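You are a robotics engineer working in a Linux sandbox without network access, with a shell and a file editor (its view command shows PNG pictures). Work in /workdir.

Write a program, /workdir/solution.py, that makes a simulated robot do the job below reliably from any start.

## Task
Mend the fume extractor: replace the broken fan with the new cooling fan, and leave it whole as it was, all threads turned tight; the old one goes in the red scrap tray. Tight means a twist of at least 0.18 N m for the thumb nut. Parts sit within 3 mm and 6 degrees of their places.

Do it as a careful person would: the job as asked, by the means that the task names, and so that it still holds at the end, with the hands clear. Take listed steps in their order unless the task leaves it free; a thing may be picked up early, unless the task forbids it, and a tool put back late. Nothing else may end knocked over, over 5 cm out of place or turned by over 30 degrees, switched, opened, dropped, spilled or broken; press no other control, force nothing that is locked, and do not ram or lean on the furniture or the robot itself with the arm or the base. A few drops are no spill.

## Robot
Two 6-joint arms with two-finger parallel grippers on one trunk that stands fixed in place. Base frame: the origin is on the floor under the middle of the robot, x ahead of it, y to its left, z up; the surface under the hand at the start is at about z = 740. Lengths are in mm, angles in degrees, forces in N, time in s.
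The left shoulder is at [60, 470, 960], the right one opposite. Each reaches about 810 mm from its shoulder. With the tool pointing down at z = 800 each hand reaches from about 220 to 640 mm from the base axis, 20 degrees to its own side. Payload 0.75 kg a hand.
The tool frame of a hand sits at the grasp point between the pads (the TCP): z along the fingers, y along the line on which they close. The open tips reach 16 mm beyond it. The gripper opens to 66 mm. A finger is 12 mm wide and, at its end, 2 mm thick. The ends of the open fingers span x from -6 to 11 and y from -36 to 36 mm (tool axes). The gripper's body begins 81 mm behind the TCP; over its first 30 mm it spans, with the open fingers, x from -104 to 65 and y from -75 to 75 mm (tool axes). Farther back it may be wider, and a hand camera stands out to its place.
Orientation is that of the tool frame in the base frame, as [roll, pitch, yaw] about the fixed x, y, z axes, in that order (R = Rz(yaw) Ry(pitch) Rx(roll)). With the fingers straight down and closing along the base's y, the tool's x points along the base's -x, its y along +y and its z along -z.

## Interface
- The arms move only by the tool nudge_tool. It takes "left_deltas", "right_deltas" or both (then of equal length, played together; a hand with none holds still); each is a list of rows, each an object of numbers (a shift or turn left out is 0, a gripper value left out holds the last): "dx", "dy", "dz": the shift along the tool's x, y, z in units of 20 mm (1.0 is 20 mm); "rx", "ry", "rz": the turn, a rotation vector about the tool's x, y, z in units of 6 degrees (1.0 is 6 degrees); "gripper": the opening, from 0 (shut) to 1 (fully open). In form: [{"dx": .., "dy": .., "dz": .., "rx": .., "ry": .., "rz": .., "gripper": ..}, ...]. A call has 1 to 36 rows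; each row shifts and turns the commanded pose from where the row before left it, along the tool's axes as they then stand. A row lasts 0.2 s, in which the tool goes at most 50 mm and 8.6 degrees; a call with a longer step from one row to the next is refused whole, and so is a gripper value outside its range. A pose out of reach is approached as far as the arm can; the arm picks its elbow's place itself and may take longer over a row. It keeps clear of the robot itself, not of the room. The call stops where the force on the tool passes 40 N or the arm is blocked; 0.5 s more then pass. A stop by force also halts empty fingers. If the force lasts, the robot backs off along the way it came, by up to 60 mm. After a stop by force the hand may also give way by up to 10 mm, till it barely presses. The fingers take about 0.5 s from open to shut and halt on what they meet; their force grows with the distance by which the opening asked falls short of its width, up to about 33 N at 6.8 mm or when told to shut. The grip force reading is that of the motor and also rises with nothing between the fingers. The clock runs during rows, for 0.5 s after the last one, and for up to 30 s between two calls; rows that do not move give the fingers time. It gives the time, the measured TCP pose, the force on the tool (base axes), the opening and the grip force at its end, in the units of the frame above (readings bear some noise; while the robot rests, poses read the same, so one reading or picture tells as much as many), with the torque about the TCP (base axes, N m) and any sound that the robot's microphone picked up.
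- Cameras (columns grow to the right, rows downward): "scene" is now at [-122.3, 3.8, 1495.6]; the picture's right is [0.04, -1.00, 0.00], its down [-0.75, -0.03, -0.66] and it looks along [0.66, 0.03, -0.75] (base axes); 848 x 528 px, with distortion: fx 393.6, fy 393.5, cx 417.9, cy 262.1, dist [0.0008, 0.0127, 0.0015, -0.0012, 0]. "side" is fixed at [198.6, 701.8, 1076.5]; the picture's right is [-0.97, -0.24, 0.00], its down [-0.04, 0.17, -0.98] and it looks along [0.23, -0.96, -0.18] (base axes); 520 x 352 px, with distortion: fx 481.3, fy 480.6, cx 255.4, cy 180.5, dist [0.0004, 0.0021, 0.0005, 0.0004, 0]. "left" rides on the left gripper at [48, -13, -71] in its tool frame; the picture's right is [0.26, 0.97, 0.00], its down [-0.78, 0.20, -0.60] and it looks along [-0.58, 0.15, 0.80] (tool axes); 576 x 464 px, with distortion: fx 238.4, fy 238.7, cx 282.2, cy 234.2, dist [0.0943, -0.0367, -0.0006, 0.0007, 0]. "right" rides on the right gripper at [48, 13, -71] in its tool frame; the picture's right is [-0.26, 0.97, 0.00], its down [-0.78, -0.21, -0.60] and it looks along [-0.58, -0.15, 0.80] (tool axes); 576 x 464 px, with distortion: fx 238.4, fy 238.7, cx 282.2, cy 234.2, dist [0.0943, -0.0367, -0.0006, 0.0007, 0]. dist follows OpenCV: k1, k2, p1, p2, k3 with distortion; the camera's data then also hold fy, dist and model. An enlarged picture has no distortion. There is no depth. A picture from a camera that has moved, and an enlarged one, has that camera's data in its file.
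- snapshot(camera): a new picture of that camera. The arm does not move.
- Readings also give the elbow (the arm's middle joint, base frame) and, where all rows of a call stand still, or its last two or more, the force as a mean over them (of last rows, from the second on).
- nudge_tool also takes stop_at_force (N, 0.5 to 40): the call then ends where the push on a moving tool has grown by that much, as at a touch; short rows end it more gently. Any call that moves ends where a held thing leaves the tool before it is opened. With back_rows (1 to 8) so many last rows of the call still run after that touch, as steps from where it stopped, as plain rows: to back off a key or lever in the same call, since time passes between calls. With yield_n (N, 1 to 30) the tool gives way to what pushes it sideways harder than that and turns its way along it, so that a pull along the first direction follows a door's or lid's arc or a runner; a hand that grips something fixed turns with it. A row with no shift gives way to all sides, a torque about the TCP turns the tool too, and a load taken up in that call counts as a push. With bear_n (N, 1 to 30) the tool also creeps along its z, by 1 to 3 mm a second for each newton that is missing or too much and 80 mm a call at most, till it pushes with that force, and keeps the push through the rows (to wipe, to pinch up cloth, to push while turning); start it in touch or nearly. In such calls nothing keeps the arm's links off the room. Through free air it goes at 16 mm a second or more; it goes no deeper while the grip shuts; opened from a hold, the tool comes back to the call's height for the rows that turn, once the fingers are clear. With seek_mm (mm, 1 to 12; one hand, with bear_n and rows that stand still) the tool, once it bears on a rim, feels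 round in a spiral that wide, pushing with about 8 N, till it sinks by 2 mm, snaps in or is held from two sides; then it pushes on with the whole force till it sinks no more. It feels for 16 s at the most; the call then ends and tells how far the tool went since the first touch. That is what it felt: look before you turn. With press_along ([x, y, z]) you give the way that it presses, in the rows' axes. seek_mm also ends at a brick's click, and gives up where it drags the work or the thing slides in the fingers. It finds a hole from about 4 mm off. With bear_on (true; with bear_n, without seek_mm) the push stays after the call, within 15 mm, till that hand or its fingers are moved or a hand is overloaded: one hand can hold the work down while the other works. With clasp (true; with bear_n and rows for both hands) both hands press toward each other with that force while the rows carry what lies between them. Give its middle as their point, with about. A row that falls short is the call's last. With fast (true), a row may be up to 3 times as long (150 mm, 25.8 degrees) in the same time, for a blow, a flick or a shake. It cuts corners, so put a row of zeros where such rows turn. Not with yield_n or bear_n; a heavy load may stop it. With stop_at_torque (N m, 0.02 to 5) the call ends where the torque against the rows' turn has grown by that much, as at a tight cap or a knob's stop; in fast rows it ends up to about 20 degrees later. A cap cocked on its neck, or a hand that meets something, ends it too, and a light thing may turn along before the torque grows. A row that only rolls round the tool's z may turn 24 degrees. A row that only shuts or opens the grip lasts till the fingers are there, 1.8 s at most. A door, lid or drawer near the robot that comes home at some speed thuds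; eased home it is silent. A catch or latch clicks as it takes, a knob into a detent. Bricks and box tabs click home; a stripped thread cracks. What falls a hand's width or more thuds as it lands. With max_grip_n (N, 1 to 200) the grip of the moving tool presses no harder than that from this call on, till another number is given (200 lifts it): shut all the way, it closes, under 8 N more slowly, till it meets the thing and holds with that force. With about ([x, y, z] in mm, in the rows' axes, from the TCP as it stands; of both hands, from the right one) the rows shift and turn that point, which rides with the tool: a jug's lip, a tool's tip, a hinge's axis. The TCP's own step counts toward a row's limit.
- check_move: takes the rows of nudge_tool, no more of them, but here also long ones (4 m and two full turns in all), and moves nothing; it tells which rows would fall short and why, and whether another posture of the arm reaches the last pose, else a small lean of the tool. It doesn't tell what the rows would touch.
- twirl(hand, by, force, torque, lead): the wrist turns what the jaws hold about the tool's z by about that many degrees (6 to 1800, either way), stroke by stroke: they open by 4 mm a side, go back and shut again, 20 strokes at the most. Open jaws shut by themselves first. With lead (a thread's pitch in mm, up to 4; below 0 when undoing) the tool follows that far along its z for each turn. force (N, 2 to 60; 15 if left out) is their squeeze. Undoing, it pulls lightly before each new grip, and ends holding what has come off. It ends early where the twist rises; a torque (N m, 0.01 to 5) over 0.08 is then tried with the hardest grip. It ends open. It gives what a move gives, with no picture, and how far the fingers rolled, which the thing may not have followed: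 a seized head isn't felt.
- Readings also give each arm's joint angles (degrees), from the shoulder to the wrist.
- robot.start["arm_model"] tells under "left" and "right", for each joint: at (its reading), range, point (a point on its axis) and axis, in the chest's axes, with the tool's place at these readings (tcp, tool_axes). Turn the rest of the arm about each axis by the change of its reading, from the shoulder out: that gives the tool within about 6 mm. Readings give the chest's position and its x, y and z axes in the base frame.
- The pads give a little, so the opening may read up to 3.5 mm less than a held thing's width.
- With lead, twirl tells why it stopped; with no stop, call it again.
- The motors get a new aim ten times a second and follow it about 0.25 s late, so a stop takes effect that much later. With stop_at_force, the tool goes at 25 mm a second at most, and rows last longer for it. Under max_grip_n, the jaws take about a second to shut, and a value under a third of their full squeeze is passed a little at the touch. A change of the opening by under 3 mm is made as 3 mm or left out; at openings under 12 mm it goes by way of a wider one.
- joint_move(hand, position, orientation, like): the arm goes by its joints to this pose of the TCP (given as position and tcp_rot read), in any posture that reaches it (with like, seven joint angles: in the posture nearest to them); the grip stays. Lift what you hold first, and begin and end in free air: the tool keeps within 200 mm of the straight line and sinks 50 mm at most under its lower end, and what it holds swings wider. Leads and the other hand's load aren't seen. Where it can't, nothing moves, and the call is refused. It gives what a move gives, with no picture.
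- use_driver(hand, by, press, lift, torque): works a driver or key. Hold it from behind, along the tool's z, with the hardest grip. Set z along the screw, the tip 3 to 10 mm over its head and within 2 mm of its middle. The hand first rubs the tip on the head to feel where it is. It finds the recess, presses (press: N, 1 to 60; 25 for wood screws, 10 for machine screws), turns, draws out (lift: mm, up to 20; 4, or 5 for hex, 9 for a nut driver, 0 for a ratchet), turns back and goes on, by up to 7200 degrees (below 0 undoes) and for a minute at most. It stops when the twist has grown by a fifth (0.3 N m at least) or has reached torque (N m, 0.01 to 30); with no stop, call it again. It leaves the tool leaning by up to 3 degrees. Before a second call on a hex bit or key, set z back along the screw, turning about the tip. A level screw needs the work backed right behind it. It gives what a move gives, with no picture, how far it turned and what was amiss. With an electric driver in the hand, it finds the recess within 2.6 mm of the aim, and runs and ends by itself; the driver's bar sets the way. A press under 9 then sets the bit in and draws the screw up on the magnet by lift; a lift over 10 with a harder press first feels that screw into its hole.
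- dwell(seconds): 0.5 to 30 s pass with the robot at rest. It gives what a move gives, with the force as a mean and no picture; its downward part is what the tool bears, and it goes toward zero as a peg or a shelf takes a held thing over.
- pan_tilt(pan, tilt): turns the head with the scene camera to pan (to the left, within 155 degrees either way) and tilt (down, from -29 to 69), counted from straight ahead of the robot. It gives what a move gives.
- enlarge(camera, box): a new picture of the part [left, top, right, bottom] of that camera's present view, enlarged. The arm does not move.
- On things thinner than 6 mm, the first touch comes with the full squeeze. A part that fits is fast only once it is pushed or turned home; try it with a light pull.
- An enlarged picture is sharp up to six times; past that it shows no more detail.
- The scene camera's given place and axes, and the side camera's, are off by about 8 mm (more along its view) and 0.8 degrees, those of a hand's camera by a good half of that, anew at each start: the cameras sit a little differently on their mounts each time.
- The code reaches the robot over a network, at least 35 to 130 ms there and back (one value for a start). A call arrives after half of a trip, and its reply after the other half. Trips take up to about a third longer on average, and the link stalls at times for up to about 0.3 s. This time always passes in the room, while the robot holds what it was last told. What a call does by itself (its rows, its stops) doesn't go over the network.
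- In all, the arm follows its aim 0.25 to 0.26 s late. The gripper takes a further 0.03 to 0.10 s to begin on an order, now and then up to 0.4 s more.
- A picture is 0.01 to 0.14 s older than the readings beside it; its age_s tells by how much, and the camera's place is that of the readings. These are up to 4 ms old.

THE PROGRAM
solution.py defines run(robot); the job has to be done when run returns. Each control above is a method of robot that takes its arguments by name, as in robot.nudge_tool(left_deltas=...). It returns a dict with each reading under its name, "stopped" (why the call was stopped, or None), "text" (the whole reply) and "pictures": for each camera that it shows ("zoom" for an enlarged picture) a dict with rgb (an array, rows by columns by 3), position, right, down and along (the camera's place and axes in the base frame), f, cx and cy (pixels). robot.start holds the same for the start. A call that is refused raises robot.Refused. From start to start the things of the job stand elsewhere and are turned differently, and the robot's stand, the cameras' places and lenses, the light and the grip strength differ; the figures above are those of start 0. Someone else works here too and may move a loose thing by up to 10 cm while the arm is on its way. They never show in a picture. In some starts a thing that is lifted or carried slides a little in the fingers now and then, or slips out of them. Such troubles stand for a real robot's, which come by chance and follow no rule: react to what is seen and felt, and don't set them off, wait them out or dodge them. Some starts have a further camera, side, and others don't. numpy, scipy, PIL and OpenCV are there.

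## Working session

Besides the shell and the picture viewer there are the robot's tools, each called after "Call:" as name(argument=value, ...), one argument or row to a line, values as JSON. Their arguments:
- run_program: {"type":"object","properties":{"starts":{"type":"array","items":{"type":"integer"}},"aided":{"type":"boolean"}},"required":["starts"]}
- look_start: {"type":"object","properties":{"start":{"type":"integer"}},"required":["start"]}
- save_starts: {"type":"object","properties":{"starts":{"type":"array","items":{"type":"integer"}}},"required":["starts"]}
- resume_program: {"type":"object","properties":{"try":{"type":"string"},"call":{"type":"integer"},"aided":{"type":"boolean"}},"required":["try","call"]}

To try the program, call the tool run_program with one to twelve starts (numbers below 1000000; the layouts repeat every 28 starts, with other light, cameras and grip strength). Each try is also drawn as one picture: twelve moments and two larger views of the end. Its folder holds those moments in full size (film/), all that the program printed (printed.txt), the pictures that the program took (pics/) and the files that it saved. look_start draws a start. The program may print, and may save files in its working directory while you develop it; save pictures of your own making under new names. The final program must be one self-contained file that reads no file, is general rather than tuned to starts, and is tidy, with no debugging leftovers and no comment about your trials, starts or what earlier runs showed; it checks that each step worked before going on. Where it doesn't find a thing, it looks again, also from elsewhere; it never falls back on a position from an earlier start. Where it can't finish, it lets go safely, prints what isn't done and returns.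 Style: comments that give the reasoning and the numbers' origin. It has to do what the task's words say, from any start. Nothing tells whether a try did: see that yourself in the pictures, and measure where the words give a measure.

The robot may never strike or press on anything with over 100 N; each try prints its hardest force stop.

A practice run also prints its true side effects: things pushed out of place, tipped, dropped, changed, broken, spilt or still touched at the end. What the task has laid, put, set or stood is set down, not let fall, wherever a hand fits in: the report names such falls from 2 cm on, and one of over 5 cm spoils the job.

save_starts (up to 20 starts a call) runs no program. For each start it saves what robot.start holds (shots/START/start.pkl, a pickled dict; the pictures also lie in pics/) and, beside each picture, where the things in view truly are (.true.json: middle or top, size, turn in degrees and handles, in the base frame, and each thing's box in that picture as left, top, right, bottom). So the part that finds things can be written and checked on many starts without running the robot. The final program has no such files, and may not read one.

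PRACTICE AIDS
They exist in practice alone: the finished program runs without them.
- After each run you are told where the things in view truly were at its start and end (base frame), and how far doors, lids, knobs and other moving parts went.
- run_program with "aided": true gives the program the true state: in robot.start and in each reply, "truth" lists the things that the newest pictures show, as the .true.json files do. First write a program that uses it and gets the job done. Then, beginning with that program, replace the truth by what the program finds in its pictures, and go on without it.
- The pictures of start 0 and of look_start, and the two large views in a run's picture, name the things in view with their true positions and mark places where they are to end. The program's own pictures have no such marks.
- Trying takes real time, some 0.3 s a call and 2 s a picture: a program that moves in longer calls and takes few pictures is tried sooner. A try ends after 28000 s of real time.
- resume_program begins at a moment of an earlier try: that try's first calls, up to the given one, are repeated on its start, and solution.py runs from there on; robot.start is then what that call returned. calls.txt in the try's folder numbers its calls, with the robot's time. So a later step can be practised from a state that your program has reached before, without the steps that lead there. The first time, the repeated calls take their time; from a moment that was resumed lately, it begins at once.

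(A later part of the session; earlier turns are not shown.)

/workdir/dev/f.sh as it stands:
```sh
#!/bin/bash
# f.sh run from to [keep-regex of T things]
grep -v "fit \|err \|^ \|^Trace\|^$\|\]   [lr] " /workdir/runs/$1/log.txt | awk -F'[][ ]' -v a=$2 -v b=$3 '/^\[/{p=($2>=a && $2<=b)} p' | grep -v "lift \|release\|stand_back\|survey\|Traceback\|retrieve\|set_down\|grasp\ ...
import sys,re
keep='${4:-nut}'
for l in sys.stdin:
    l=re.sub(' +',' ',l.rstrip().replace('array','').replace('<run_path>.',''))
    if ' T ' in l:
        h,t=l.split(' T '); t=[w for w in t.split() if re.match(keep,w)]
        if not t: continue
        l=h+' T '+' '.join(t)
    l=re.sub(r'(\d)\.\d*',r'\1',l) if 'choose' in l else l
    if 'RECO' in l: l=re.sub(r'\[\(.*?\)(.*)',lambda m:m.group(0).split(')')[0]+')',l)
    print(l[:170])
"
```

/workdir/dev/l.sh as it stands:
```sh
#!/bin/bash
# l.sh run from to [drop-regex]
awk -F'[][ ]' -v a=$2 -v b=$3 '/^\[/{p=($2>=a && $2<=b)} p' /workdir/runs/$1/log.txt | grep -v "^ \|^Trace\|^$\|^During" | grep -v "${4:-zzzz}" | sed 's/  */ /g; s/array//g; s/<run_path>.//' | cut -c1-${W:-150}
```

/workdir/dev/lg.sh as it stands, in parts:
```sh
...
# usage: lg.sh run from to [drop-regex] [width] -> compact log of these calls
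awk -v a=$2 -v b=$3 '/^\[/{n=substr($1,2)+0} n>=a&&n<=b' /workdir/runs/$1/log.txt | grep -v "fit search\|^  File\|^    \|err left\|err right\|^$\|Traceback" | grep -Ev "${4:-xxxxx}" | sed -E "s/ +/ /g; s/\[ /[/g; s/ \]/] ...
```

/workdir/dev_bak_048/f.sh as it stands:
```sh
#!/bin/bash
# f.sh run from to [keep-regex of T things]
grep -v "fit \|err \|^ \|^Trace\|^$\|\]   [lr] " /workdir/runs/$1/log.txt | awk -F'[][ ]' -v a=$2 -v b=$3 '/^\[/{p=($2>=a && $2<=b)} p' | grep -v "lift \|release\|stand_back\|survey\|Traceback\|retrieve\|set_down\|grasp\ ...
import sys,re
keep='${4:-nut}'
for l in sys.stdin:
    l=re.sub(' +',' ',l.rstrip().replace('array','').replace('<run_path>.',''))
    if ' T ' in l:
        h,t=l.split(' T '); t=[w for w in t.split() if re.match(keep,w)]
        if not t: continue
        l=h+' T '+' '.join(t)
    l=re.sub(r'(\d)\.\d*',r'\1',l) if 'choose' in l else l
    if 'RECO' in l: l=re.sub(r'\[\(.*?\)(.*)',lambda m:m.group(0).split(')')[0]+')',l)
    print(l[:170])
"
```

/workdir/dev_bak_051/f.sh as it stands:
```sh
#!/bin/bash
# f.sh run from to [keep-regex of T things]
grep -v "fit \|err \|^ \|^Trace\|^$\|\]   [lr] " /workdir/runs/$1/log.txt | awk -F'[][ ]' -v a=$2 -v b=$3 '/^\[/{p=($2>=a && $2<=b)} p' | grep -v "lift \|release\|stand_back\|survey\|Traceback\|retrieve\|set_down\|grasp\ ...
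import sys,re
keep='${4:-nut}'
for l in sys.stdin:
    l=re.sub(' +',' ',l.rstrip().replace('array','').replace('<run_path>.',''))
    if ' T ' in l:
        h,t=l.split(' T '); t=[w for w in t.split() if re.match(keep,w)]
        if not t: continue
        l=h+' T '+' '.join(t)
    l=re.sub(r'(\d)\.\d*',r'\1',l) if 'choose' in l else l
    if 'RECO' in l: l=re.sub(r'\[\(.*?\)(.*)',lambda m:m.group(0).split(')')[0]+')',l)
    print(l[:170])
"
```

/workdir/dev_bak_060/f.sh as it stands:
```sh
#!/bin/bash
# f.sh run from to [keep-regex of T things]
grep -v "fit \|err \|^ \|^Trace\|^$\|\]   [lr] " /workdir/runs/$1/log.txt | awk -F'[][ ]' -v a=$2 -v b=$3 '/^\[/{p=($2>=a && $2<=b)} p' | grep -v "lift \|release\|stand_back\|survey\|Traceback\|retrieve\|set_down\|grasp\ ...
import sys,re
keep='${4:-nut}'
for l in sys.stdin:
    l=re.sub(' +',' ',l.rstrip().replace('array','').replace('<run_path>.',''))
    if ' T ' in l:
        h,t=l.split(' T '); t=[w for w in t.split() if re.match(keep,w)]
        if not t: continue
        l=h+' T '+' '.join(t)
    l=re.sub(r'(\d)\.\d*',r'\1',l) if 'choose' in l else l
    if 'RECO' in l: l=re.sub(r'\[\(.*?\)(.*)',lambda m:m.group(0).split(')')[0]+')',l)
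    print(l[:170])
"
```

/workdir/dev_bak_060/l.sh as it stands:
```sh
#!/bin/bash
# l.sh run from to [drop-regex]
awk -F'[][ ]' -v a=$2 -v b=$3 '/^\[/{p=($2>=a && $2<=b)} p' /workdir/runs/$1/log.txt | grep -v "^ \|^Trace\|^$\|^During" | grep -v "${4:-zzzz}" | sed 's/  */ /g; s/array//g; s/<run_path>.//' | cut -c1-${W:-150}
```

Call:
run_program(
  starts=[287,288,289,290,291,292,293,294,295,296,297,298],
  aided=true,
)

```text
start 287: the program ran to its end; ended at 883 s after 568 calls; force stops 0; side effects: none; picture: runs/068_start287/film.png
truly, at the start (base frame, mm): fume extractor base middle [460.0, 27.0, 797.0], turned -72.0 degrees; cooling fan middle [352.0, -190.0, 758.0], turned 49.0 degrees; fan shroud middle [460.0, 27.0, 800.0], turned -72.0 degrees; carbon filter middle [460.0, 27.0, 818.0], turned -72.0 degrees; intake grille middle [460.0, 27.0, 830.0], turned -72.0 degrees; thumb nut middle [440.0, 89.0, 842.0], turned -72.0 degrees; thumb nut middle [480.0, -35.0, 842.0], turned -72.0 degrees; red scrap tray top [506.0, -279.0, 752.0], turned -87.0 degrees; grey parts board middle [433.0, -37.0, 744.0], turned -87.0 degrees; red scrap tray middle [506.0, -279.0, 763.0], turned -87.0 degrees; fume extractor leaflet middle [715.0, -40.0, 873.0], turned -90.0 degrees
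truly, at the end (base frame, mm): fume extractor base middle [454.0, 25.0, 797.0], turned -76.0 degrees; cooling fan middle [460.0, 0.0, 798.0], turned 104.0 degrees; fan shroud middle [454.0, 24.0, 800.0], turned -75.0 degrees; carbon filter middle [455.0, 24.0, 818.0], turned -76.0 degrees; intake grille middle [454.0, 24.0, 830.0], turned -76.0 degrees; thumb nut middle [438.0, 88.0, 842.0], turned -3.0 degrees; thumb nut middle [470.0, -38.0, 842.0], turned -4.0 degrees; broken fan middle [505.0, -279.0, 762.0], turned -162.0 degrees; red scrap tray top [506.0, -279.0, 752.0], turned -87.0 degrees; red scrap tray middle [506.0, -279.0, 763.0], turned -87.0 degrees; orange cloth middle [654.0, 427.0, 766.0], its own corners [[540.0, 469.0, 741.0], [680.0, 443.0, 741.0], [796.0, 349.0, 741.0], [598.0, 468.0, 800.0]], 19% lying open
(192) Try 1 failed, since the new fan is not where it was.
all done 568

start 288: the program ran to its end; ended at 843 s after 537 calls; force stops 0; side effects: none; picture: runs/068_start288/film.png
truly, at the start (base frame, mm): fume extractor base middle [460.0, 19.0, 797.0], turned -89.0 degrees; cooling fan middle [326.0, -62.0, 758.0], turned -162.0 degrees; fan shroud middle [459.0, 19.0, 800.0], turned -89.0 degrees; carbon filter middle [459.0, 19.0, 818.0], turned -89.0 degrees; intake grille middle [459.0, 19.0, 830.0], turned -89.0 degrees; thumb nut middle [458.0, 84.0, 842.0], turned -89.0 degrees; thumb nut middle [461.0, -46.0, 842.0], turned -89.0 degrees; red scrap tray top [455.0, -335.0, 752.0], turned -90.0 degrees; grey parts board middle [395.0, -90.0, 744.0], turned -90.0 degrees; red scrap tray middle [455.0, -335.0, 763.0], turned -90.0 degrees
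truly, at the end (base frame, mm): fume extractor base middle [463.0, 18.0, 797.0], turned -89.0 degrees; cooling fan middle [463.0, -7.0, 798.0], turned 1.0 degrees; fan shroud middle [463.0, 19.0, 800.0], turned -88.0 degrees; carbon filter middle [462.0, 19.0, 818.0], turned -88.0 degrees; intake grille middle [462.0, 19.0, 830.0], turned -88.0 degrees; thumb nut middle [461.0, 83.0, 842.0], turned 72.0 degrees; thumb nut middle [464.0, -47.0, 842.0], turned -42.0 degrees; broken fan middle [456.0, -335.0, 762.0], turned 15.0 degrees; red scrap tray top [455.0, -335.0, 752.0], turned -90.0 degrees; red scrap tray middle [455.0, -335.0, 763.0], turned -90.0 degrees; orange cloth middle [604.0, 377.0, 766.0], its own corners [[490.0, 419.0, 741.0], [630.0, 393.0, 741.0], [746.0, 299.0, 741.0], [548.0, 418.0, 800.0]], 19% lying open; grey parts board middle [395.0, -90.0, 744.0], turned -90.0 degrees
all done 537

start 289: the program ran to its end; ended at 833 s after 531 calls; force stops 0; side effects: none; picture: runs/068_start289/film.png
truly, at the start (base frame, mm): fume extractor base middle [343.0, -79.0, 797.0], turned -111.0 degrees; cooling fan middle [291.0, -242.0, 758.0], turned -174.0 degrees; fan shroud middle [343.0, -79.0, 800.0], turned -111.0 degrees; carbon filter middle [343.0, -79.0, 818.0], turned -111.0 degrees; intake grille middle [343.0, -79.0, 830.0], turned -111.0 degrees; thumb nut middle [366.0, -18.0, 842.0], turned -111.0 degrees; thumb nut middle [319.0, -140.0, 842.0], turned -111.0 degrees; red scrap tray top [455.0, -285.0, 752.0], turned -90.0 degrees; grey parts board middle [395.0, -40.0, 744.0], turned -90.0 degrees; red scrap tray middle [455.0, -285.0, 763.0], turned -90.0 degrees; fume extractor leaflet middle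 [665.0, -40.0, 873.0], turned -90.0 degrees
truly, at the end (base frame, mm): fume extractor base middle [336.0, -76.0, 797.0], turned -109.0 degrees; cooling fan middle [328.0, -99.0, 798.0], turned -110.0 degrees; fan shroud middle [336.0, -76.0, 800.0], turned -109.0 degrees; carbon filter middle [336.0, -76.0, 818.0], turned -109.0 degrees; intake grille middle [336.0, -76.0, 830.0], turned -109.0 degrees; thumb nut middle [358.0, -14.0, 842.0], turned -26.0 degrees; thumb nut middle [314.0, -137.0, 842.0], turned -89.0 degrees; broken fan middle [455.0, -284.0, 762.0], turned -150.0 degrees; red scrap tray top [455.0, -285.0, 752.0], turned -90.0 degrees; red scrap tray middle [455.0, -285.0, 763.0], turned -90.0 degrees; orange cloth middle [604.0, 427.0, 766.0], its own corners [[490.0, 469.0, 741.0], [630.0, 443.0, 741.0], [746.0, 349.0, 741.0], [548.0, 468.0, 800.0]], 19% lying open
all done 531

start 290: the program ran to its end; ended at 877 s after 541 calls; force stops 0; side effects: none; picture: runs/068_start290/film.png
truly, at the start (base frame, mm): fume extractor base middle [481.0, -49.0, 797.0], turned -53.0 degrees; cooling fan middle [327.0, -224.0, 758.0], turned -72.0 degrees; fan shroud middle [481.0, -49.0, 800.0], turned -53.0 degrees; carbon filter middle [481.0, -49.0, 818.0], turned -53.0 degrees; intake grille middle [481.0, -49.0, 830.0], turned -53.0 degrees; thumb nut middle [442.0, 2.0, 842.0], turned -53.0 degrees; thumb nut middle [521.0, -101.0, 842.0], turned -53.0 degrees; red scrap tray top [328.0, -354.0, 752.0], turned -34.0 degrees; red scrap tray middle [328.0, -354.0, 763.0], turned -34.0 degrees; grey parts board middle [448.0, -91.0, 744.0], turned -90.0 degrees; fume extractor leaflet middle [715.0, -40.0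, 873.0], turned -90.0 degrees
truly, at the end (base frame, mm): fume extractor base middle [475.0, -54.0, 797.0], turned -55.0 degrees; cooling fan middle [489.0, -75.0, 798.0], turned 35.0 degrees; fan shroud middle [475.0, -54.0, 800.0], turned -56.0 degrees; carbon filter middle [475.0, -54.0, 818.0], turned -56.0 degrees; intake grille middle [474.0, -54.0, 830.0], turned -56.0 degrees; thumb nut middle [438.0, 0.0, 842.0], turned 67.0 degrees; thumb nut middle [512.0, -107.0, 842.0], turned 12.0 degrees; broken fan middle [331.0, -356.0, 762.0], turned -155.0 degrees; red scrap tray top [328.0, -354.0, 752.0], turned -34.0 degrees; red scrap tray middle [328.0, -354.0, 763.0], turned -34.0 degrees; orange cloth middle [654.0, 427.0, 766.0], its own corners [[540.0, 469.0, 741.0], [680.0, 443.0, 741.0], [796.0, 349.0, 741.0], [598.0, 468.0, 800.0]], 19% lying open; grey parts board middle [448.0, -91.0, 744.0], turned -90.0 degrees
all done 541

start 291: the program ran to its end; ended at 1196 s after 722 calls; force stops 0; side effects: none; picture: runs/068_start291/film.png
truly, at the start (base frame, mm): fume extractor base middle [478.0, -74.0, 797.0], turned -121.0 degrees; cooling fan middle [335.0, 58.0, 758.0], turned -157.0 degrees; fan shroud middle [478.0, -74.0, 800.0], turned -121.0 degrees; carbon filter middle [478.0, -74.0, 818.0], turned -121.0 degrees; intake grille middle [478.0, -74.0, 830.0], turned -121.0 degrees; thumb nut middle [512.0, -19.0, 842.0], turned -121.0 degrees; thumb nut middle [444.0, -130.0, 842.0], turned -121.0 degrees; red scrap tray top [330.0, -256.0, 752.0], turned -106.0 degrees; red scrap tray middle [330.0, -256.0, 763.0], turned -106.0 degrees; grey parts board middle [427.0, -38.0, 744.0], turned -89.0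 degrees
truly, at the end (base frame, mm): fume extractor base middle [483.0, -83.0, 797.0], turned -123.0 degrees; cooling fan middle [497.0, -61.0, 798.0], turned -123.0 degrees; cooling fan middle [469.0, -104.0, 798.0], turned 57.0 degrees; fan shroud middle [483.0, -84.0, 800.0], turned -122.0 degrees; carbon filter middle [483.0, -83.0, 818.0], turned -122.0 degrees; intake grille middle [484.0, -83.0, 830.0], turned -122.0 degrees; thumb nut middle [518.0, -28.0, 842.0], turned 134.0 degrees; thumb nut middle [448.0, -138.0, 842.0], turned -109.0 degrees; broken fan middle [330.0, -255.0, 762.0], turned -138.0 degrees; red scrap tray top [330.0, -256.0, 752.0], turned -106.0 degrees; red scrap tray middle [330.0, -256.0, 763.0], turned -106.0 degrees; orange cloth middle [654.0, 427.0, 766.0], its own corners [[540.0, 469.0, 741.0], [680.0, 443.0, 741.0], [796.0, 349.0, 741.0], [598.0, 468.0, 800.0]], 19% lying open
(213) Try 1 failed, since the right hand was stopped: stopped in row 5 (right hand): the held thing left the tool; the commanded pose is now the measured one.
The cover has slipped out of the hand.
all done 722

start 292: the program ran to its end; ended at 845 s after 536 calls; force stops 0; side effects: none; picture: runs/068_start292/film.png
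truly, at the start (base frame, mm): fume extractor base middle [451.0, 63.0, 797.0], turned -97.0 degrees; cooling fan middle [489.0, -198.0, 758.0], turned 47.0 degrees; fan shroud middle [451.0, 63.0, 800.0], turned -97.0 degrees; carbon filter middle [451.0, 63.0, 818.0], turned -97.0 degrees; intake grille middle [451.0, 63.0, 830.0], turned -97.0 degrees; thumb nut middle [459.0, 127.0, 842.0], turned -97.0 degrees; thumb nut middle [443.0, -2.0, 842.0], turned -97.0 degrees; red scrap tray top [506.0, -300.0, 752.0], turned -89.0 degrees; grey parts board middle [440.0, -56.0, 744.0], turned -89.0 degrees; red scrap tray middle [506.0, -300.0, 763.0], turned -89.0 degrees
truly, at the end (base frame, mm): fume extractor base middle [450.0, 65.0, 797.0], turned -97.0 degrees; cooling fan middle [447.0, 40.0, 798.0], turned 83.0 degrees; fan shroud middle [451.0, 65.0, 800.0], turned -97.0 degrees; carbon filter middle [451.0, 65.0, 818.0], turned -97.0 degrees; intake grille middle [451.0, 65.0, 830.0], turned -97.0 degrees; thumb nut middle [458.0, 129.0, 842.0], turned 22.0 degrees; thumb nut middle [442.0, 1.0, 842.0], turned -44.0 degrees; broken fan middle [507.0, -300.0, 762.0], turned -164.0 degrees; red scrap tray top [506.0, -300.0, 752.0], turned -89.0 degrees; red scrap tray middle [506.0, -300.0, 763.0], turned -89.0 degrees; orange cloth middle [654.0, 427.0, 766.0], its own corners [[540.0, 469.0, 741.0], [680.0, 443.0, 741.0], [796.0, 349.0, 741.0], [598.0, 468.0, 800.0]], 19% lying open
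all done 536

start 293: the program ran to its end; ended at 847 s after 550 calls; force stops 0; side effects: none; picture: runs/068_start293/film.png
truly, at the start (base frame, mm): fume extractor base middle [426.0, -14.0, 797.0], turned -82.0 degrees; cooling fan middle [458.0, -181.0, 758.0], turned 63.0 degrees; fan shroud middle [426.0, -14.0, 800.0], turned -82.0 degrees; carbon filter middle [426.0, -14.0, 818.0], turned -82.0 degrees; intake grille middle [426.0, -14.0, 830.0], turned -82.0 degrees; thumb nut middle [418.0, 51.0, 842.0], turned -82.0 degrees; thumb nut middle [435.0, -78.0, 842.0], turned -82.0 degrees; red scrap tray top [505.0, -285.0, 752.0], turned -90.0 degrees; grey parts board middle [445.0, -40.0, 744.0], turned -90.0 degrees; red scrap tray middle [505.0, -285.0, 763.0], turned -90.0 degrees
truly, at the end (base frame, mm): fume extractor base middle [426.0, -13.0, 797.0], turned -79.0 degrees; cooling fan middle [431.0, -37.0, 798.0], turned 101.0 degrees; fan shroud middle [427.0, -13.0, 800.0], turned -79.0 degrees; carbon filter middle [427.0, -13.0, 818.0], turned -79.0 degrees; intake grille middle [426.0, -13.0, 830.0], turned -79.0 degrees; thumb nut middle [414.0, 51.0, 842.0], turned 70.0 degrees; thumb nut middle [438.0, -77.0, 842.0], turned -9.0 degrees; broken fan middle [505.0, -285.0, 762.0], turned -150.0 degrees; red scrap tray top [505.0, -285.0, 752.0], turned -90.0 degrees; red scrap tray middle [505.0, -285.0, 763.0], turned -90.0 degrees; orange cloth middle [654.0, 427.0, 766.0], its own corners [[540.0, 469.0, 741.0], [680.0, 443.0, 741.0], [796.0, 349.0, 741.0], [598.0, 468.0, 800.0]], 19% lying open
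all done 550

start 294: the program ran to its end; ended at 924 s after 592 calls; force stops 0; side effects: none; picture: runs/068_start294/film.png
truly, at the start (base frame, mm): fume extractor base middle [481.0, 97.0, 797.0], turned 5.0 degrees; cooling fan middle [524.0, -121.0, 756.0], turned 145.0 degrees; fan shroud middle [481.0, 97.0, 800.0], turned 5.0 degrees; carbon filter middle [481.0, 97.0, 818.0], turned 5.0 degrees; intake grille middle [481.0, 97.0, 830.0], turned 5.0 degrees; thumb nut middle [416.0, 91.0, 842.0], turned 5.0 degrees; thumb nut middle [546.0, 102.0, 842.0], turned 5.0 degrees; red scrap tray top [673.0, -178.0, 752.0], turned 165.0 degrees; grey parts board middle [555.0, 74.0, 744.0], turned -45.0 degrees
truly, at the end (base frame, mm): fume extractor base middle [484.0, 99.0, 797.0], turned 8.0 degrees; cooling fan middle [509.0, 103.0, 798.0], turned 98.0 degrees; fan shroud middle [485.0, 100.0, 800.0], turned 8.0 degrees; carbon filter middle [485.0, 100.0, 818.0], turned 8.0 degrees; intake grille middle [485.0, 100.0, 830.0], turned 8.0 degrees; thumb nut middle [420.0, 90.0, 842.0], turned 167.0 degrees; thumb nut middle [548.0, 109.0, 842.0], turned -116.0 degrees; broken fan middle [676.0, -180.0, 762.0], turned 122.0 degrees; red scrap tray top [674.0, -182.0, 752.0], turned 166.0 degrees; orange cloth middle [373.0, 552.0, 766.0], its own corners [[263.0, 501.0, 741.0], [380.0, 582.0, 741.0], [528.0, 597.0, 741.0], [304.0, 541.0, 800.0]], 19% lying open
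all done 592

start 295: the program ran to its end; ended at 861 s after 539 calls; force stops 0; side effects: none; picture: runs/068_start295/film.png
truly, at the start (base frame, mm): fume extractor base middle [414.0, 89.0, 797.0], turned -134.0 degrees; cooling fan middle [293.0, -117.0, 758.0], turned 36.0 degrees; fan shroud middle [414.0, 89.0, 800.0], turned -134.0 degrees; carbon filter middle [414.0, 89.0, 818.0], turned -134.0 degrees; intake grille middle [414.0, 89.0, 830.0], turned -134.0 degrees; thumb nut middle [460.0, 136.0, 842.0], turned -134.0 degrees; thumb nut middle [369.0, 43.0, 842.0], turned -134.0 degrees; red scrap tray top [505.0, -285.0, 752.0], turned -90.0 degrees; grey parts board middle [445.0, -40.0, 744.0], turned -90.0 degrees; red scrap tray middle [505.0, -285.0, 763.0], turned -90.0 degrees; orange cloth middle [654.0, 427.0, 766.0], its own corners [[540.0, 469.0, 741.0], [680.0, 443.0, 741.0], [796.0, 349.0, 741.0], [598.0, 468.0, 800.0]], 19% lying open; fume extractor leaflet middle [712.0, -108.0, 873.0], turned -89.0 degrees
truly, at the end (base frame, mm): fume extractor base middle [411.0, 90.0, 797.0], turned -134.0 degrees; cooling fan middle [394.0, 72.0, 798.0], turned 47.0 degrees; fan shroud middle [411.0, 91.0, 800.0], turned -134.0 degrees; carbon filter middle [411.0, 90.0, 818.0], turned -134.0 degrees; intake grille middle [411.0, 90.0, 830.0], turned -134.0 degrees; thumb nut middle [456.0, 137.0, 842.0], turned -115.0 degrees; thumb nut middle [366.0, 43.0, 842.0], turned 52.0 degrees; broken fan middle [504.0, -284.0, 762.0], turned -165.0 degrees; red scrap tray top [505.0, -285.0, 752.0], turned -90.0 degrees; red scrap tray middle [505.0, -285.0, 763.0], turned -90.0 degrees; orange cloth middle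 [654.0, 427.0, 766.0], its own corners [[540.0, 469.0, 741.0], [680.0, 443.0, 741.0], [796.0, 349.0, 741.0], [598.0, 468.0, 800.0]], 19% lying open
all done 539

start 296: the program ran to its end; ended at 845 s after 542 calls; force stops 0; side effects: none; picture: runs/068_start296/film.png
truly, at the start (base frame, mm): fume extractor base middle [480.0, -95.0, 797.0], turned -67.0 degrees; cooling fan middle [343.0, -135.0, 758.0], turned 0.0 degrees; fan shroud middle [480.0, -95.0, 800.0], turned -67.0 degrees; carbon filter middle [480.0, -95.0, 818.0], turned -67.0 degrees; intake grille middle [480.0, -95.0, 830.0], turned -67.0 degrees; thumb nut middle [455.0, -35.0, 842.0], turned -67.0 degrees; thumb nut middle [505.0, -155.0, 842.0], turned -67.0 degrees; red scrap tray top [409.0, -283.0, 752.0], turned 139.0 degrees; grey parts board middle [490.0, -48.0, 744.0], turned -89.0 degrees; red scrap tray middle [409.0, -283.0, 763.0], turned 139.0 degrees; fume extractor leaflet middle [765.0, -40.0, 873.0], turned -90.0 degrees
truly, at the end (base frame, mm): fume extractor base middle [478.0, -93.0, 797.0], turned -67.0 degrees; cooling fan middle [488.0, -116.0, 798.0], turned 23.0 degrees; fan shroud middle [479.0, -92.0, 800.0], turned -67.0 degrees; carbon filter middle [479.0, -92.0, 818.0], turned -67.0 degrees; intake grille middle [479.0, -92.0, 830.0], turned -67.0 degrees; thumb nut middle [453.0, -33.0, 842.0], turned 96.0 degrees; thumb nut middle [504.0, -153.0, 842.0], turned 134.0 degrees; broken fan middle [410.0, -284.0, 762.0], turned -146.0 degrees; red scrap tray top [409.0, -282.0, 752.0], turned 139.0 degrees; red scrap tray middle [409.0, -282.0, 763.0], turned 139.0 degrees; orange cloth middle [704.0, 427.0, 766.0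], its own corners [[590.0, 469.0, 741.0], [730.0, 443.0, 741.0], [846.0, 349.0, 741.0], [648.0, 468.0, 800.0]], 19% lying open
all done 542

start 297: the program ran to its end; ended at 976 s after 619 calls; force stops 0; side effects: none; picture: runs/068_start297/film.png
truly, at the start (base frame, mm): fume extractor base middle [410.0, -45.0, 797.0], turned -37.0 degrees; cooling fan middle [309.0, -208.0, 758.0], turned 50.0 degrees; fan shroud middle [410.0, -45.0, 800.0], turned -37.0 degrees; carbon filter middle [410.0, -45.0, 818.0], turned -37.0 degrees; intake grille middle [410.0, -45.0, 830.0], turned -37.0 degrees; thumb nut middle [359.0, -6.0, 842.0], turned -37.0 degrees; thumb nut middle [462.0, -85.0, 842.0], turned -37.0 degrees; red scrap tray top [460.0, -342.0, 752.0], turned -90.0 degrees; grey parts board middle [399.0, -98.0, 744.0], turned -90.0 degrees; red scrap tray middle [460.0, -342.0, 763.0], turned -90.0 degrees; fume extractor leaflet middle [664.0, -76.0, 873.0], turned -90.0 degrees
truly, at the end (base frame, mm): fume extractor base middle [416.0, -49.0, 797.0], turned -38.0 degrees; cooling fan middle [436.0, -65.0, 798.0], turned 142.0 degrees; fan shroud middle [417.0, -49.0, 800.0], turned -38.0 degrees; carbon filter middle [417.0, -49.0, 818.0], turned -38.0 degrees; intake grille middle [417.0, -49.0, 830.0], turned -38.0 degrees; thumb nut middle [365.0, -9.0, 842.0], turned 168.0 degrees; thumb nut middle [467.0, -89.0, 842.0], turned -78.0 degrees; broken fan middle [463.0, -341.0, 762.0], turned -165.0 degrees; red scrap tray top [460.0, -342.0, 752.0], turned -90.0 degrees; red scrap tray middle [460.0, -342.0, 763.0], turned -90.0 degrees; orange cloth middle [604.0, 427.0, 766.0], its own corners [[490.0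, 469.0, 741.0], [630.0, 443.0, 741.0], [746.0, 349.0, 741.0], [548.0, 468.0, 800.0]], 19% lying open; grey parts board middle [399.0, -97.0, 744.0], turned -90.0 degrees
(276) Try 1 failed, since the thumb nut is not where it should be.
(283) Try 2 failed, since the thumb nut is not where it should be.
all done 619

start 298: the program ran to its end; ended at 853 s after 554 calls; force stops 0; side effects: none; picture: runs/068_start298/film.png
truly, at the start (base frame, mm): fume extractor base middle [471.0, -80.0, 797.0], turned -107.0 degrees; cooling fan middle [336.0, -162.0, 758.0], turned -168.0 degrees; fan shroud middle [471.0, -80.0, 800.0], turned -107.0 degrees; carbon filter middle [471.0, -80.0, 818.0], turned -107.0 degrees; intake grille middle [471.0, -80.0, 830.0], turned -107.0 degrees; thumb nut middle [490.0, -18.0, 842.0], turned -107.0 degrees; thumb nut middle [451.0, -142.0, 842.0], turned -107.0 degrees; red scrap tray top [455.0, -324.0, 752.0], turned 113.0 degrees; grey parts board middle [438.0, -118.0, 744.0], turned -89.0 degrees; red scrap tray middle [455.0, -324.0, 763.0], turned 113.0 degrees; fume extractor leaflet middle [711.0, -95.0, 873.0], turned -89.0 degrees
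truly, at the end (base frame, mm): fume extractor base middle [471.0, -80.0, 797.0], turned -106.0 degrees; cooling fan middle [464.0, -105.0, 798.0], turned -106.0 degrees; fan shroud middle [472.0, -80.0, 800.0], turned -106.0 degrees; carbon filter middle [472.0, -80.0, 818.0], turned -106.0 degrees; intake grille middle [472.0, -80.0, 830.0], turned -106.0 degrees; thumb nut middle [489.0, -18.0, 842.0], turned 53.0 degrees; thumb nut middle [454.0, -143.0, 842.0], turned 86.0 degrees; broken fan middle [456.0, -324.0, 762.0], turned -157.0 degrees; red scrap tray top [455.0, -324.0, 752.0], turned 113.0 degrees; red scrap tray middle [455.0, -324.0, 763.0], turned 113.0 degrees; grey parts board middle [438.0, -118.0, 744.0], turned -89.0 degrees; orange cloth middle [654.0, 377.0, 766.0], its own corners [[540.0, 419.0, 741.0], [680.0, 393.0, 741.0], [796.0, 299.0, 741.0], [598.0, 418.0, 800.0]], 19% lying open
all done 554
```

```bash
cd /workdir/dev; ./f.sh 068_start291 205 420 'grille|filter|shroud|fan' | cut -c1-190 | head -70
```

```text
[211 404] load [ 2.5 -0.6 21.9] tilt 0
[211 404] T shroud[525,-251,775]/-89/0 filter[525,-251,794]/-89/0 grille[525,-251,805]/-89/0
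Trouble: the right hand was stopped: stopped in row 5 (right hand): the held thing left the tool; the commanded pose is now the measured one
[217 414] T shroud[525,-250,760]/-92/0 filter[523,-253,778]/-90/0 grille[526,-252,790]/-88/0
[219 414] RECO grille [ 532.9 -259.4 755. ] [ 523.1 -258.3 791.1 -88.5 2.8] [(353, 0.95, 2, 786)
[221 414] RECO filter [ 522.3 -256.7 738. ] False [(121, 0.58, 41, 744)
[223 414] RECO shroud [ 522.3 -256.7 738. ] False [(72, 0.33, 55, 729)
[226 448] choose grille ('right', 'lean 0', [([ 522, -258, 786, 91])])
[226 448] choose grille ('right', 'lean 8', [([ 522, -258, 786, 91]), ([320, 40, 748 , 90])])
[241 467] load [ 4.7 -0.2 19.4] tilt 8
[241 467] T grille[526,-252,856]/-88/0
[259 496] T grille[324,48,753]/-89/0
[259 496] RECO grille [302.3 38.6 755. ] [321.4 39. 753.3 89.4 1.4] [(340, 1.0, 1, 748)
[261 496] RECO filter [217.9 77.9 757.1] False [(77, 0.4, 4, 793)
[262 496] RECO filter [ 517.2 -287.5 757.1] [ 512.6 -264.2 780.8 -91.5 0.6] [(210, 1.0, 0, 774)
[264 496] RECO shroud [170.7 -10.5 764.8] False [(67, 0.35, 66, 828)
[265 496] RECO shroud [ 195.7 -122.3 764.8] False [(71, 0.33, 3, 778)
[266 496] RECO shroud [320.5 41.3 752.2] False [(69, 0.33, 0, 775)
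[269 553] choose grille ('left', 'lean 0', [([321, 39 , 748, 89])])
[269 553] choose filter ('right', 'lean 0', [([ 512, -264, 774, 88])])
[269 553] choose filter ('right', 'lean 8', [([ 512, -264, 774, 88]), ([321, 39 , 758 , 89])])
[280 569] load [ 3.4 -0.1 17.6] tilt 8
[280 569] T filter[525,-252,846]/-90/0
[294 594] T filter[328,49,764]/-89/0
[296 594] RECO shroud [ 504.9 -255.6 764.8] [ 521.9 -257.2 761.7 87.8 0.5] [(193, 0.91, 0, 749)
[299 608] choose shroud ('right', 'lean 0', [([ 521, -257, 749, 87])])
[299 608] put_on_studs shroud
[299 608] choose shroud ('right', 'lean 0', [([ 521, -257, 748 , 87]), ([ 377, -104, 788 , 3])])
[310 622] load [ 3.5 -0.3 21.8] tilt 0
[310 622] T shroud[528,-250,777]/-92/0
[315 634] rel [ 1. 2.5 77.2 0.5 -0.9 0.6]
[315 634] T shroud[382,-96,877]/-176/1
[315 634] land right
[318 637] rel [-1.1 0.8 64.5 -0.1 0.2 -0.2]
[318 637] T shroud[380,-99,864]/-176/1
[321 639] rel [ 0.5 -1.4 63.2 -0.6 -0.1 -0.1]
[321 639] T shroud[382,-101,863]/-176/1
[324 642] rel [ 0.3 -1.2 62.8 -0.5 -0. -0.1]
[324 642] T shroud[381,-100,863]/-176/1
[327 644] rel [ 0.3 -1.1 62.4 -0.5 -0. -0.1]
[327 644] T shroud[381,-100,862]/-176/1
[330 647] rel [ 0.3 1.6 62.2 0.1 -0. 0.3]
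[330 647] T shroud[381,-98,862]/-176/0
[338 655] rel [-1.5 -1. 55.4 -0.8 0.9 0. ]
[338 655] T shroud[380,-101,855]/-176/1
[342 666] put_on_studs filter
[342 666] choose filter ('right', 'lean 8', [([321, 38, 757, 89]), ([ 377, -104, 812 , 3])])
[347 675] T fan[355,-101,798]/4/0 shroud[380,-100,800]/-176/0
[355 683] load [ 3.9 -0. 20.7] tilt 8
[355 683] T filter[329,49,780]/-89/0
[360 692] rel [ 2.7 2.4 52.4 -0.8 -0.3 0.3]
[360 692] T filter[383,-98,870]/-176/0
[360 692] land right
[363 695] rel [-0.3 -0.4 39.9 0.1 0.1 -0.1]
[363 695] T filter[380,-101,858]/-176/0
[372 703] rel [ 0.3 0.1 30.3 -0. 0.2 0. ]
[372 703] T filter[380,-100,848]/-176/0
[376 712] put_on_studs grille
[376 712] choose grille ('right', 'lean 8', [([321, 41, 748 , 90]), ([ 377, -104, 825 , 3])])
[381 721] T filter[381,-99,818]/-176/0
[389 729] load [ 6.2 -0.1 20.3] tilt 8
[389 729] T grille[326,51,772]/-89/0
[394 738] rel [ 1.6 2.9 37.8 -0.2 -0.4 0.5]
[394 738] T grille[382,-96,867]/-176/0
[394 738] land right
[397 741] rel [-0.1 -0.1 26.2 1.5 0.4 -0.2]
[397 741] T grille[381,-100,856]/-176/0
[404 748] rel [ 0.2 0.3 18.5 1. 0.5 0.1]
[404 748] T grille[381,-100,848]/-176/0
[409 756] DONE extractor[ 378 -104 748 4] scrap[ 322 -263 748 71] cover[ 378 -104 788 4] new[ 352 -106 788 -176] broken[ 323 -264 752 41] sound[ 403 -103 788 4] thumb[ 42
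```

```bash
cd /workdir/dev; ./l.sh 068_start297 255 300 'err' | head -80
```

```text
[255 458] fit find_load thumb nut 0.91 52 [ 0.3 0.3 -0.3 0.7 -0.2 -0. ]
[255 458] load [ 2.4 0.6 18.1] tilt 2
[255 458] fit look extractor 0.90 242 [ 0.2 1. -0.3 0.8 -0.1 -0.2]
[255 458] T nut[308,25,867]/82/2
[255 458] land left
[256 459] l 4 [315.1 31. 868.5] F [ 0.3 -0.5 1.8] Tz -0.06 gap 23.8 grip 32 
[257 459] fit find_load thumb nut 0.91 52 [ 0.1 -0.3 -0.1 -1.2 -0.2 0. ]
[257 459] load [ 2.3 0.3 18.2] tilt 1
[257 459] fit look extractor 0.91 248 [ 0.2 0.4 -0.2 0.4 -0. -0.2]
[257 459] T nut[309,25,858]/82/4
[258 461] l 2 [313.8 33.6 866.4] F [-3.9 5. -0.7] Tz -0.02 gap 23.8 grip 33 
[259 461] fit find_load thumb nut 0.89 51 [-0.1 -0.4 0.2 -1.3 0.1 -0.4]
[259 461] load [ 2.4 -0.1 18.1] tilt 1
[259 461] fit look extractor 0.92 253 [-0.3 0.3 -0.2 0.2 0. -0.1]
[259 461] T nut[307,28,856]/82/3
[260 462] l 2 [314.3 33.8 866.3] F [-2. 4.1 0.2] Tz 0.01 gap 23.8 grip 33 
[261 462] fit find_load thumb nut 0.91 51 [ 2. 0.1 -1.6 -0.9 -3.8 -0. ]
[261 462] load [ 0.5 -0.1 19.7] tilt 3
[261 462] fit look extractor 0.91 259 [ 0.2 0.2 -0.1 0.1 0. 0. ]
[261 462] T nut[308,28,856]/82/3
[262 463] l 2 [314.8 33.2 864.7] F [-3.6 5.6 -0.3] Tz 0.03 gap 23.8 grip 33 
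[263 464] l 2 [315.1 33.2 864.5] F [-0.5 0.1 0.7] Tz 0.02 gap 23.8 grip 33 
[264 465] l 2 [314.7 33.2 864.2] F [-0.7 0.1 0.1] Tz -0.01 gap 23.8 grip 33 
[265 466] l 2 [314.1 34.1 864.2] F [-4. 4.7 3. ] Tz 0.02 gap 23.8 grip 32 
[266 467] l 2 [314.1 33.9 864.1] F [-3.4 4.6 6.5] Tz 0.01 gap 23.8 grip 33 
[267 468] l 2 [314.4 33.4 863.8] F [-2.8 3. 9.5] Tz -0.01 gap 23.2 grip 31 
[268 469] l 2 [314.5 33.2 863.8] F [-3.4 5. 8.6] Tz 0.01 gap 23.2 grip 31 
[269 469] fit find_load thumb nut 0.96 50 [-0.1 0. -0.2 0.4 -1.7 -0. ]
[269 469] load [ 0.6 -0. 19.9] tilt 5
[269 469] fit look extractor 0.92 259 [-0.2 0. -0.1 0. 0. -0.1]
[269 469] T nut[308,28,854]/90/3
[270 470] l 4 [316.1 30. 864.6] F [-4.9 7.4 8.2] Tz -0.01 gap 23.2 grip 30 
[270 470] release left thumb nut extractor
[271 471] l 2 [38] [316.1 29.8 864.5] F [ 0.9 -1.7 -1.1] Tz 0.01 gap 38.2 
[272 473] l 5 [316.8 29.2 886.3] F [ 0.1 -0.9 -3.6] Tz -0.04 gap 38.2 
[273 479] l 25 [38] [314.3 32.6 905.1] F [ 1.3 -3.9 -2.1] Tz -0.01 gap 38.2 
[274 479] fit look extractor 0.76 243 [-0.5 -1. 0.5 0.4 0.9 0. ]
[274 479] T nut[320,27,847]/108/90
[275 481] l 5 [315.2 34.5 878.6] F [ 0.4 -0.4 2.5] Tz 0.02 gap 38.2 
[276 481] fit look extractor 0.73 217 [-0.7 0.5 0.4 -0.1 0.5 -0.1]
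[276 481] fit measure thumb nut 0.33 22 [-4.1 -7.2 -6.6 -2.6 0.4 -1.1]
[276 481] Traceback (most recent call last):
Trouble: the thumb nut is not where it should be
[276 481] stand_back
[277 489] l 32 [302.6 426.1 977.1] F [ 4.9 -0.5 0. ] Tz 0.03 gap 38.2 
[278 490] survey
[279 490] fit survey extractor 0.83 601 [-1.5 -3.8 0. 0.5 -0.1 0.7]
[279 490] fit survey scrap tray 0.76 209 [ 0.7 0.5 -1.1 0.2 0.3 0.3]
[279 490] fit survey thumb nut 0.83 55 [ 0.7 -0.7 -2.5 2.3 -1.9 -0. ]
[279 490] retrieve
[280 497] l 31 [38] [316.4 36.2 907. ] F [-3.7 5.9 -0.3] Tz 0.01 gap 38.2 
[281 497] fit look extractor 0.77 239 [ 1.4 3.1 -0.1 0.2 0. -0.7]
[282 499] l 5 [314.6 36.4 879.5] F [ 1.4 -0.7 1.9] Tz -0.02 gap 38.2 
[283 499] fit look extractor 0.75 218 [-0.3 0.6 0.2 -0.1 0.2 -0. ]
[283 499] fit measure thumb nut 0.33 19 [-6.8 -6. -2.2 -1.3 2.5 -1.1]
[283 499] Traceback (most recent call last):
Trouble: the thumb nut is not where it should be
[283 499] stand_back
[284 507] l 32 [302.1 426. 977.7] F [ 3.3 -0.2 -0.2] Tz -0.01 gap 38.2 
[285 508] retrieve
[286 511] l 13 [66] [299.7 69.4 958.9] F [-3.3 5.7 -1.8] Tz 0.05 gap 66.0 
[287 511] fit look extractor 0.89 490 [ 0.3 -2.4 -0.7 -0.9 -0.7 0.3]
[289 511] RECO thumb nut [358.7 -8.8 757.8] False [(49, 0.75, 88, 850), (36, 0.55, 114, 855), (35, 0.47, 65, 791)]
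[290 511] RECO thumb nut [366.8 -24.8 757.8] False [(53, 0.8, 89, 848), (42, 0.57, 87, 832), (37, 0.51, 57, 858)]
[291 511] RECO thumb nut [313. 22. 736.] False [(44, 0.79, 70, 824), (42, 0.76, 70, 826), (41, 0.73, 109, 826)]
[292 520] l 11 [66] [378.3 115.8 958.8] F [-4. 5.2 -1.6] Tz -0.03 gap 66.0 
[293 520] fit look extractor 0.89 508 [ 1.4 1. -2.8 -0.2 -0.7 -0.8]
[295 520] RECO thumb nut [298.8 -25.2 757.8] [325.1 24.7 849.9 -83.9 90.3] [(66, 0.89, 90, 849), (64, 0.86, 89, 848), (43, 0.64, 132, 857)]
[296 526] l 18 [309.7 424.1 981. ] F [ 4.3 -1.6 0. ] Tz 0.0 gap 66.0 
[298 527] choose thumb nut ('left', 'lean 90', [([ 318.5, 22.5, 849.9, -127.6])])
[298 527] choose cover ('right', 'lean 0', [([362.8, -20.3, 788. , 139.7]), ([ 345.9, -210.9, 748. , 60.3])])
[298 527] choose thumb nut ('left', 'lean -90', [([ 318.5, 22.5, 849.9, -127.6]), ([ 388.8, 92. , 756.7, -149.7])])
[298 527] grasp left thumb nut
[299 536] l 23 [38] [322. 35.6 917.7] F [-4.4 7. -1.4] Tz 0.0 gap 37.9 
[300 536] fit look thumb nut 0.65 47 [ 0.8 -1.3 -1.5 0.7 -1.1 -0.9]
```

```bash
cd /workdir/runs; for r in 05[2-9]* 06*; do [ -f $r/printed.txt ] && grep -q "sab" $r/printed.txt && continue; grep -H "failed\|FAILED" $r/printed.txt; done 2>/dev/null | sed 's/printed.txt://; s/; the commanded.*//; s/stopped in row [0-9]* (.* hand): //' | cut -c1-130 | grep -v "left the tool" | grep -v "thumb nut is not where it was\|new fan is not where it was" | tail -60; ls -d 06[1-8]* | wc -l
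```

```text
055_start205/(136) Try 1 failed, since the cover doesn't sit in the hand as it did.
055_start205/(224) Try 2 failed, since the fingers did not close on the shroud.
055_start205/FAILED 4 lift off the cover 224 Trouble('2 tries failed')
056_start205/(136) Try 1 failed, since the cover doesn't sit in the hand as it did.
056_start205/FAILED 4 lift off the cover 136 Trouble('1 tries failed')
057_start205/(151) Try 1 failed, since it is not plain which fan is broken.
057_start205/(156) Try 2 failed, since it is not plain which fan is broken.
057_start205/(161) Try 3 failed, since it is not plain which fan is broken.
057_start205/(166) Try 4 failed, since it is not plain which fan is broken.
057_start205/(564) Try 1 failed, since the extractor is not where it was.
057_start205/(569) Try 2 failed, since the extractor is not where it was.
057_start205/(574) Try 3 failed, since the extractor is not where it was.
057_start205/(579) Try 4 failed, since the extractor is not where it was.
057_start205/(584) Try 5 failed, since the extractor is not where it was.
057_start205/(589) Try 6 failed, since the extractor is not where it was.
057_start205/(594) Try 7 failed, since the extractor is not where it was.
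057_start205/FAILED 11 slide the extractor back 594 Trouble('7 tries failed')
057_start207/(381) Try 1 failed, since the cover does not go on its pins.
058_start204/(233) Try 2 failed, since the filter is not where it was.
058_start204/(250) Try 3 failed, since the filter is not where it was.
058_start204/(269) Try 4 failed, since the filter is not where it was.
058_start204/(291) Try 5 failed, since the filter is not where it was.
058_start204/(310) Try 6 failed, since the filter is not where it was.
058_start204/(329) Try 7 failed, since the filter is not where it was.
058_start204/FAILED 8 put the cover back 329 Trouble('7 tries failed')
058_start213/(153) Try 1 failed, since the cover has come apart in the hand.
062_start249/(460) Try 1 failed, since the thumb nut is not where it should be.
062_start249/(468) Try 2 failed, since the thumb nut is not where it should be.
063_start249/(434) FAILED 10 screw on the second nut 434 ZeroDivisionError('division by zero')
064_start259/(182) Try 1 failed, since the scrap tray is not where it was.
068_start297/(276) Try 1 failed, since the thumb nut is not where it should be.
068_start297/(283) Try 2 failed, since the thumb nut is not where it should be.
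72
```

```bash
cd /workdir/dev; ./l.sh 062_start249 432 460 'err\|fit look' | head -60
```

```text
[432 682] fit find_load thumb nut 0.87 46 [ 0.2 0. -0.2 0.1 -0.3 0. ]
[432 682] load [ 2.3 -0.1 19.9] tilt 1
[432 682] T nut[395,-35,881]/130/4
[432 682] land right
[433 683] r 5 [396.8 -29.3 879.3] F [1.4 1.4 1.9] Tz 0.0 gap 23.2 grip 31 
[434 683] fit find_load thumb nut 0.87 46 [-0.1 0. 0.1 0.1 0.2 -0. ]
[434 683] load [ 2.4 -0.1 19.8] tilt 1
[434 683] T nut[395,-35,868]/130/5
[435 685] r 2 [395.5 -31.2 876.5] F [-1. -0.8 -0.2] Tz 0.0 gap 23.2 grip 31 
[436 685] fit find_load thumb nut 0.85 45 [-0.2 0.2 0.3 0.7 0.2 -0.4]
[436 685] load [ 2.6 0.2 19.5] tilt 1
[436 685] T nut[393,-37,866]/131/6
[437 686] r 2 [396.5 -30.2 875.4] F [-0.2 -1. 0.5] Tz 0.0 gap 23.2 grip 30 
[438 686] fit find_load thumb nut 0.87 46 [-1.5 -0.1 1.5 -0.8 2.8 0.3]
[438 686] load [ 4.1 0.1 18. ] tilt 2
[438 686] T nut[394,-37,865]/131/6
[439 687] r 2 [396.9 -29.8 874. ] F [-3.1 -4.6 -1. ] Tz 0.06 gap 23.2 grip 31 
[440 687] fit find_load thumb nut 0.87 46 [ 0.1 -0. -0.1 -0. -0.1 -0. ]
[440 687] load [ 4.1 0.1 18.1] tilt 2
[440 687] T nut[395,-36,863]/131/6
[441 688] r 2 [396.5 -29.2 873.9] F [0.9 0.5 0.5] Tz 0.0 gap 23.2 grip 31 
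[442 688] fit find_load thumb nut 0.87 47 [-0.1 0. 0.1 -0.2 0.1 0. ]
[442 688] load [ 4.1 0.1 17.9] tilt 2
[442 688] T nut[394,-35,863]/131/6
[443 689] r 2 [397.1 -28.8 875. ] F [-6.5 -9.7 -1. ] Tz 0.0 gap 23.2 grip 30 
[444 690] r 2 [397.7 -28.3 875. ] F [-2.6 -4.5 1.1] Tz 0.02 gap 23.2 grip 30 
[445 691] r 2 [396. -30.6 873.6] F [-1.4 -2.5 0.6] Tz 0.02 gap 23.2 grip 31 
[446 692] r 2 [396.8 -28.9 873.4] F [-1. -1. 1.5] Tz 0.0 gap 23.2 grip 31 
[447 693] r 2 [396.7 -29.5 870.5] F [-4.7 -5.9 0.5] Tz -0.06 gap 23.2 grip 31 
[448 694] r 2 [397.9 -28.3 870.4] F [-1.9 -3.3 0.9] Tz -0.07 gap 23.2 grip 31 
[449 695] r 2 [397.4 -27.9 869.5] F [-0.2 -1.1 1. ] Tz 0.06 gap 23.2 grip 31 
[450 696] r 2 [396.1 -29.9 867.8] F [0.4 0.4 0.9] Tz 0.0 gap 23.2 grip 31 
[451 697] r 2 [397.5 -28.5 864.5] F [1.8 2.4 2.3] Tz -0.05 gap 23.2 grip 31 
[452 697] fit find_load thumb nut 0.85 45 [ 0.1 -0.2 -0.2 -0.3 0. 0.2]
[452 697] load [ 4. -0.1 18.2] tilt 3
[452 697] T nut[395,-35,854]/131/6
[453 698] r 4 [396.2 -28.5 860. ] F [5.4 9. 1.7] Tz 0.0 gap 23.2 grip 30 
[453 698] release right thumb nut extractor
[454 699] r 2 [38] [396.2 -28.5 859.6] F [ 4.4 6.7 -0.4] Tz 0.0 gap 38.3 
[455 701] r 5 [395.5 -29.4 881. ] F [ 1. 0.5 -3.8] Tz 0.01 gap 38.3 
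[456 706] r 22 [38] [397.4 -32.4 910.9] F [-1.5 -0.8 0.9] Tz -0.02 gap 38.3 
[457 706] T nut[395,-32,844]/137/32
[458 708] r 6 [400.6 -43.4 875.3] F [ 7.7 11.1 -0.6] Tz -0.02 gap 38.3 
[459 709] r 2 [401.1 -41.8 874.8] F [ 6.9 9.1 -0.4] Tz 0.0 gap 38.3 
[460 709] fit measure thumb nut 0.26 17 [-1.7 2.8 -0.4 -0.1 -0.1 0. ]
[460 709] Traceback (most recent call last):
Trouble: the thumb nut is not where it should be
[460 709] stand_back
```

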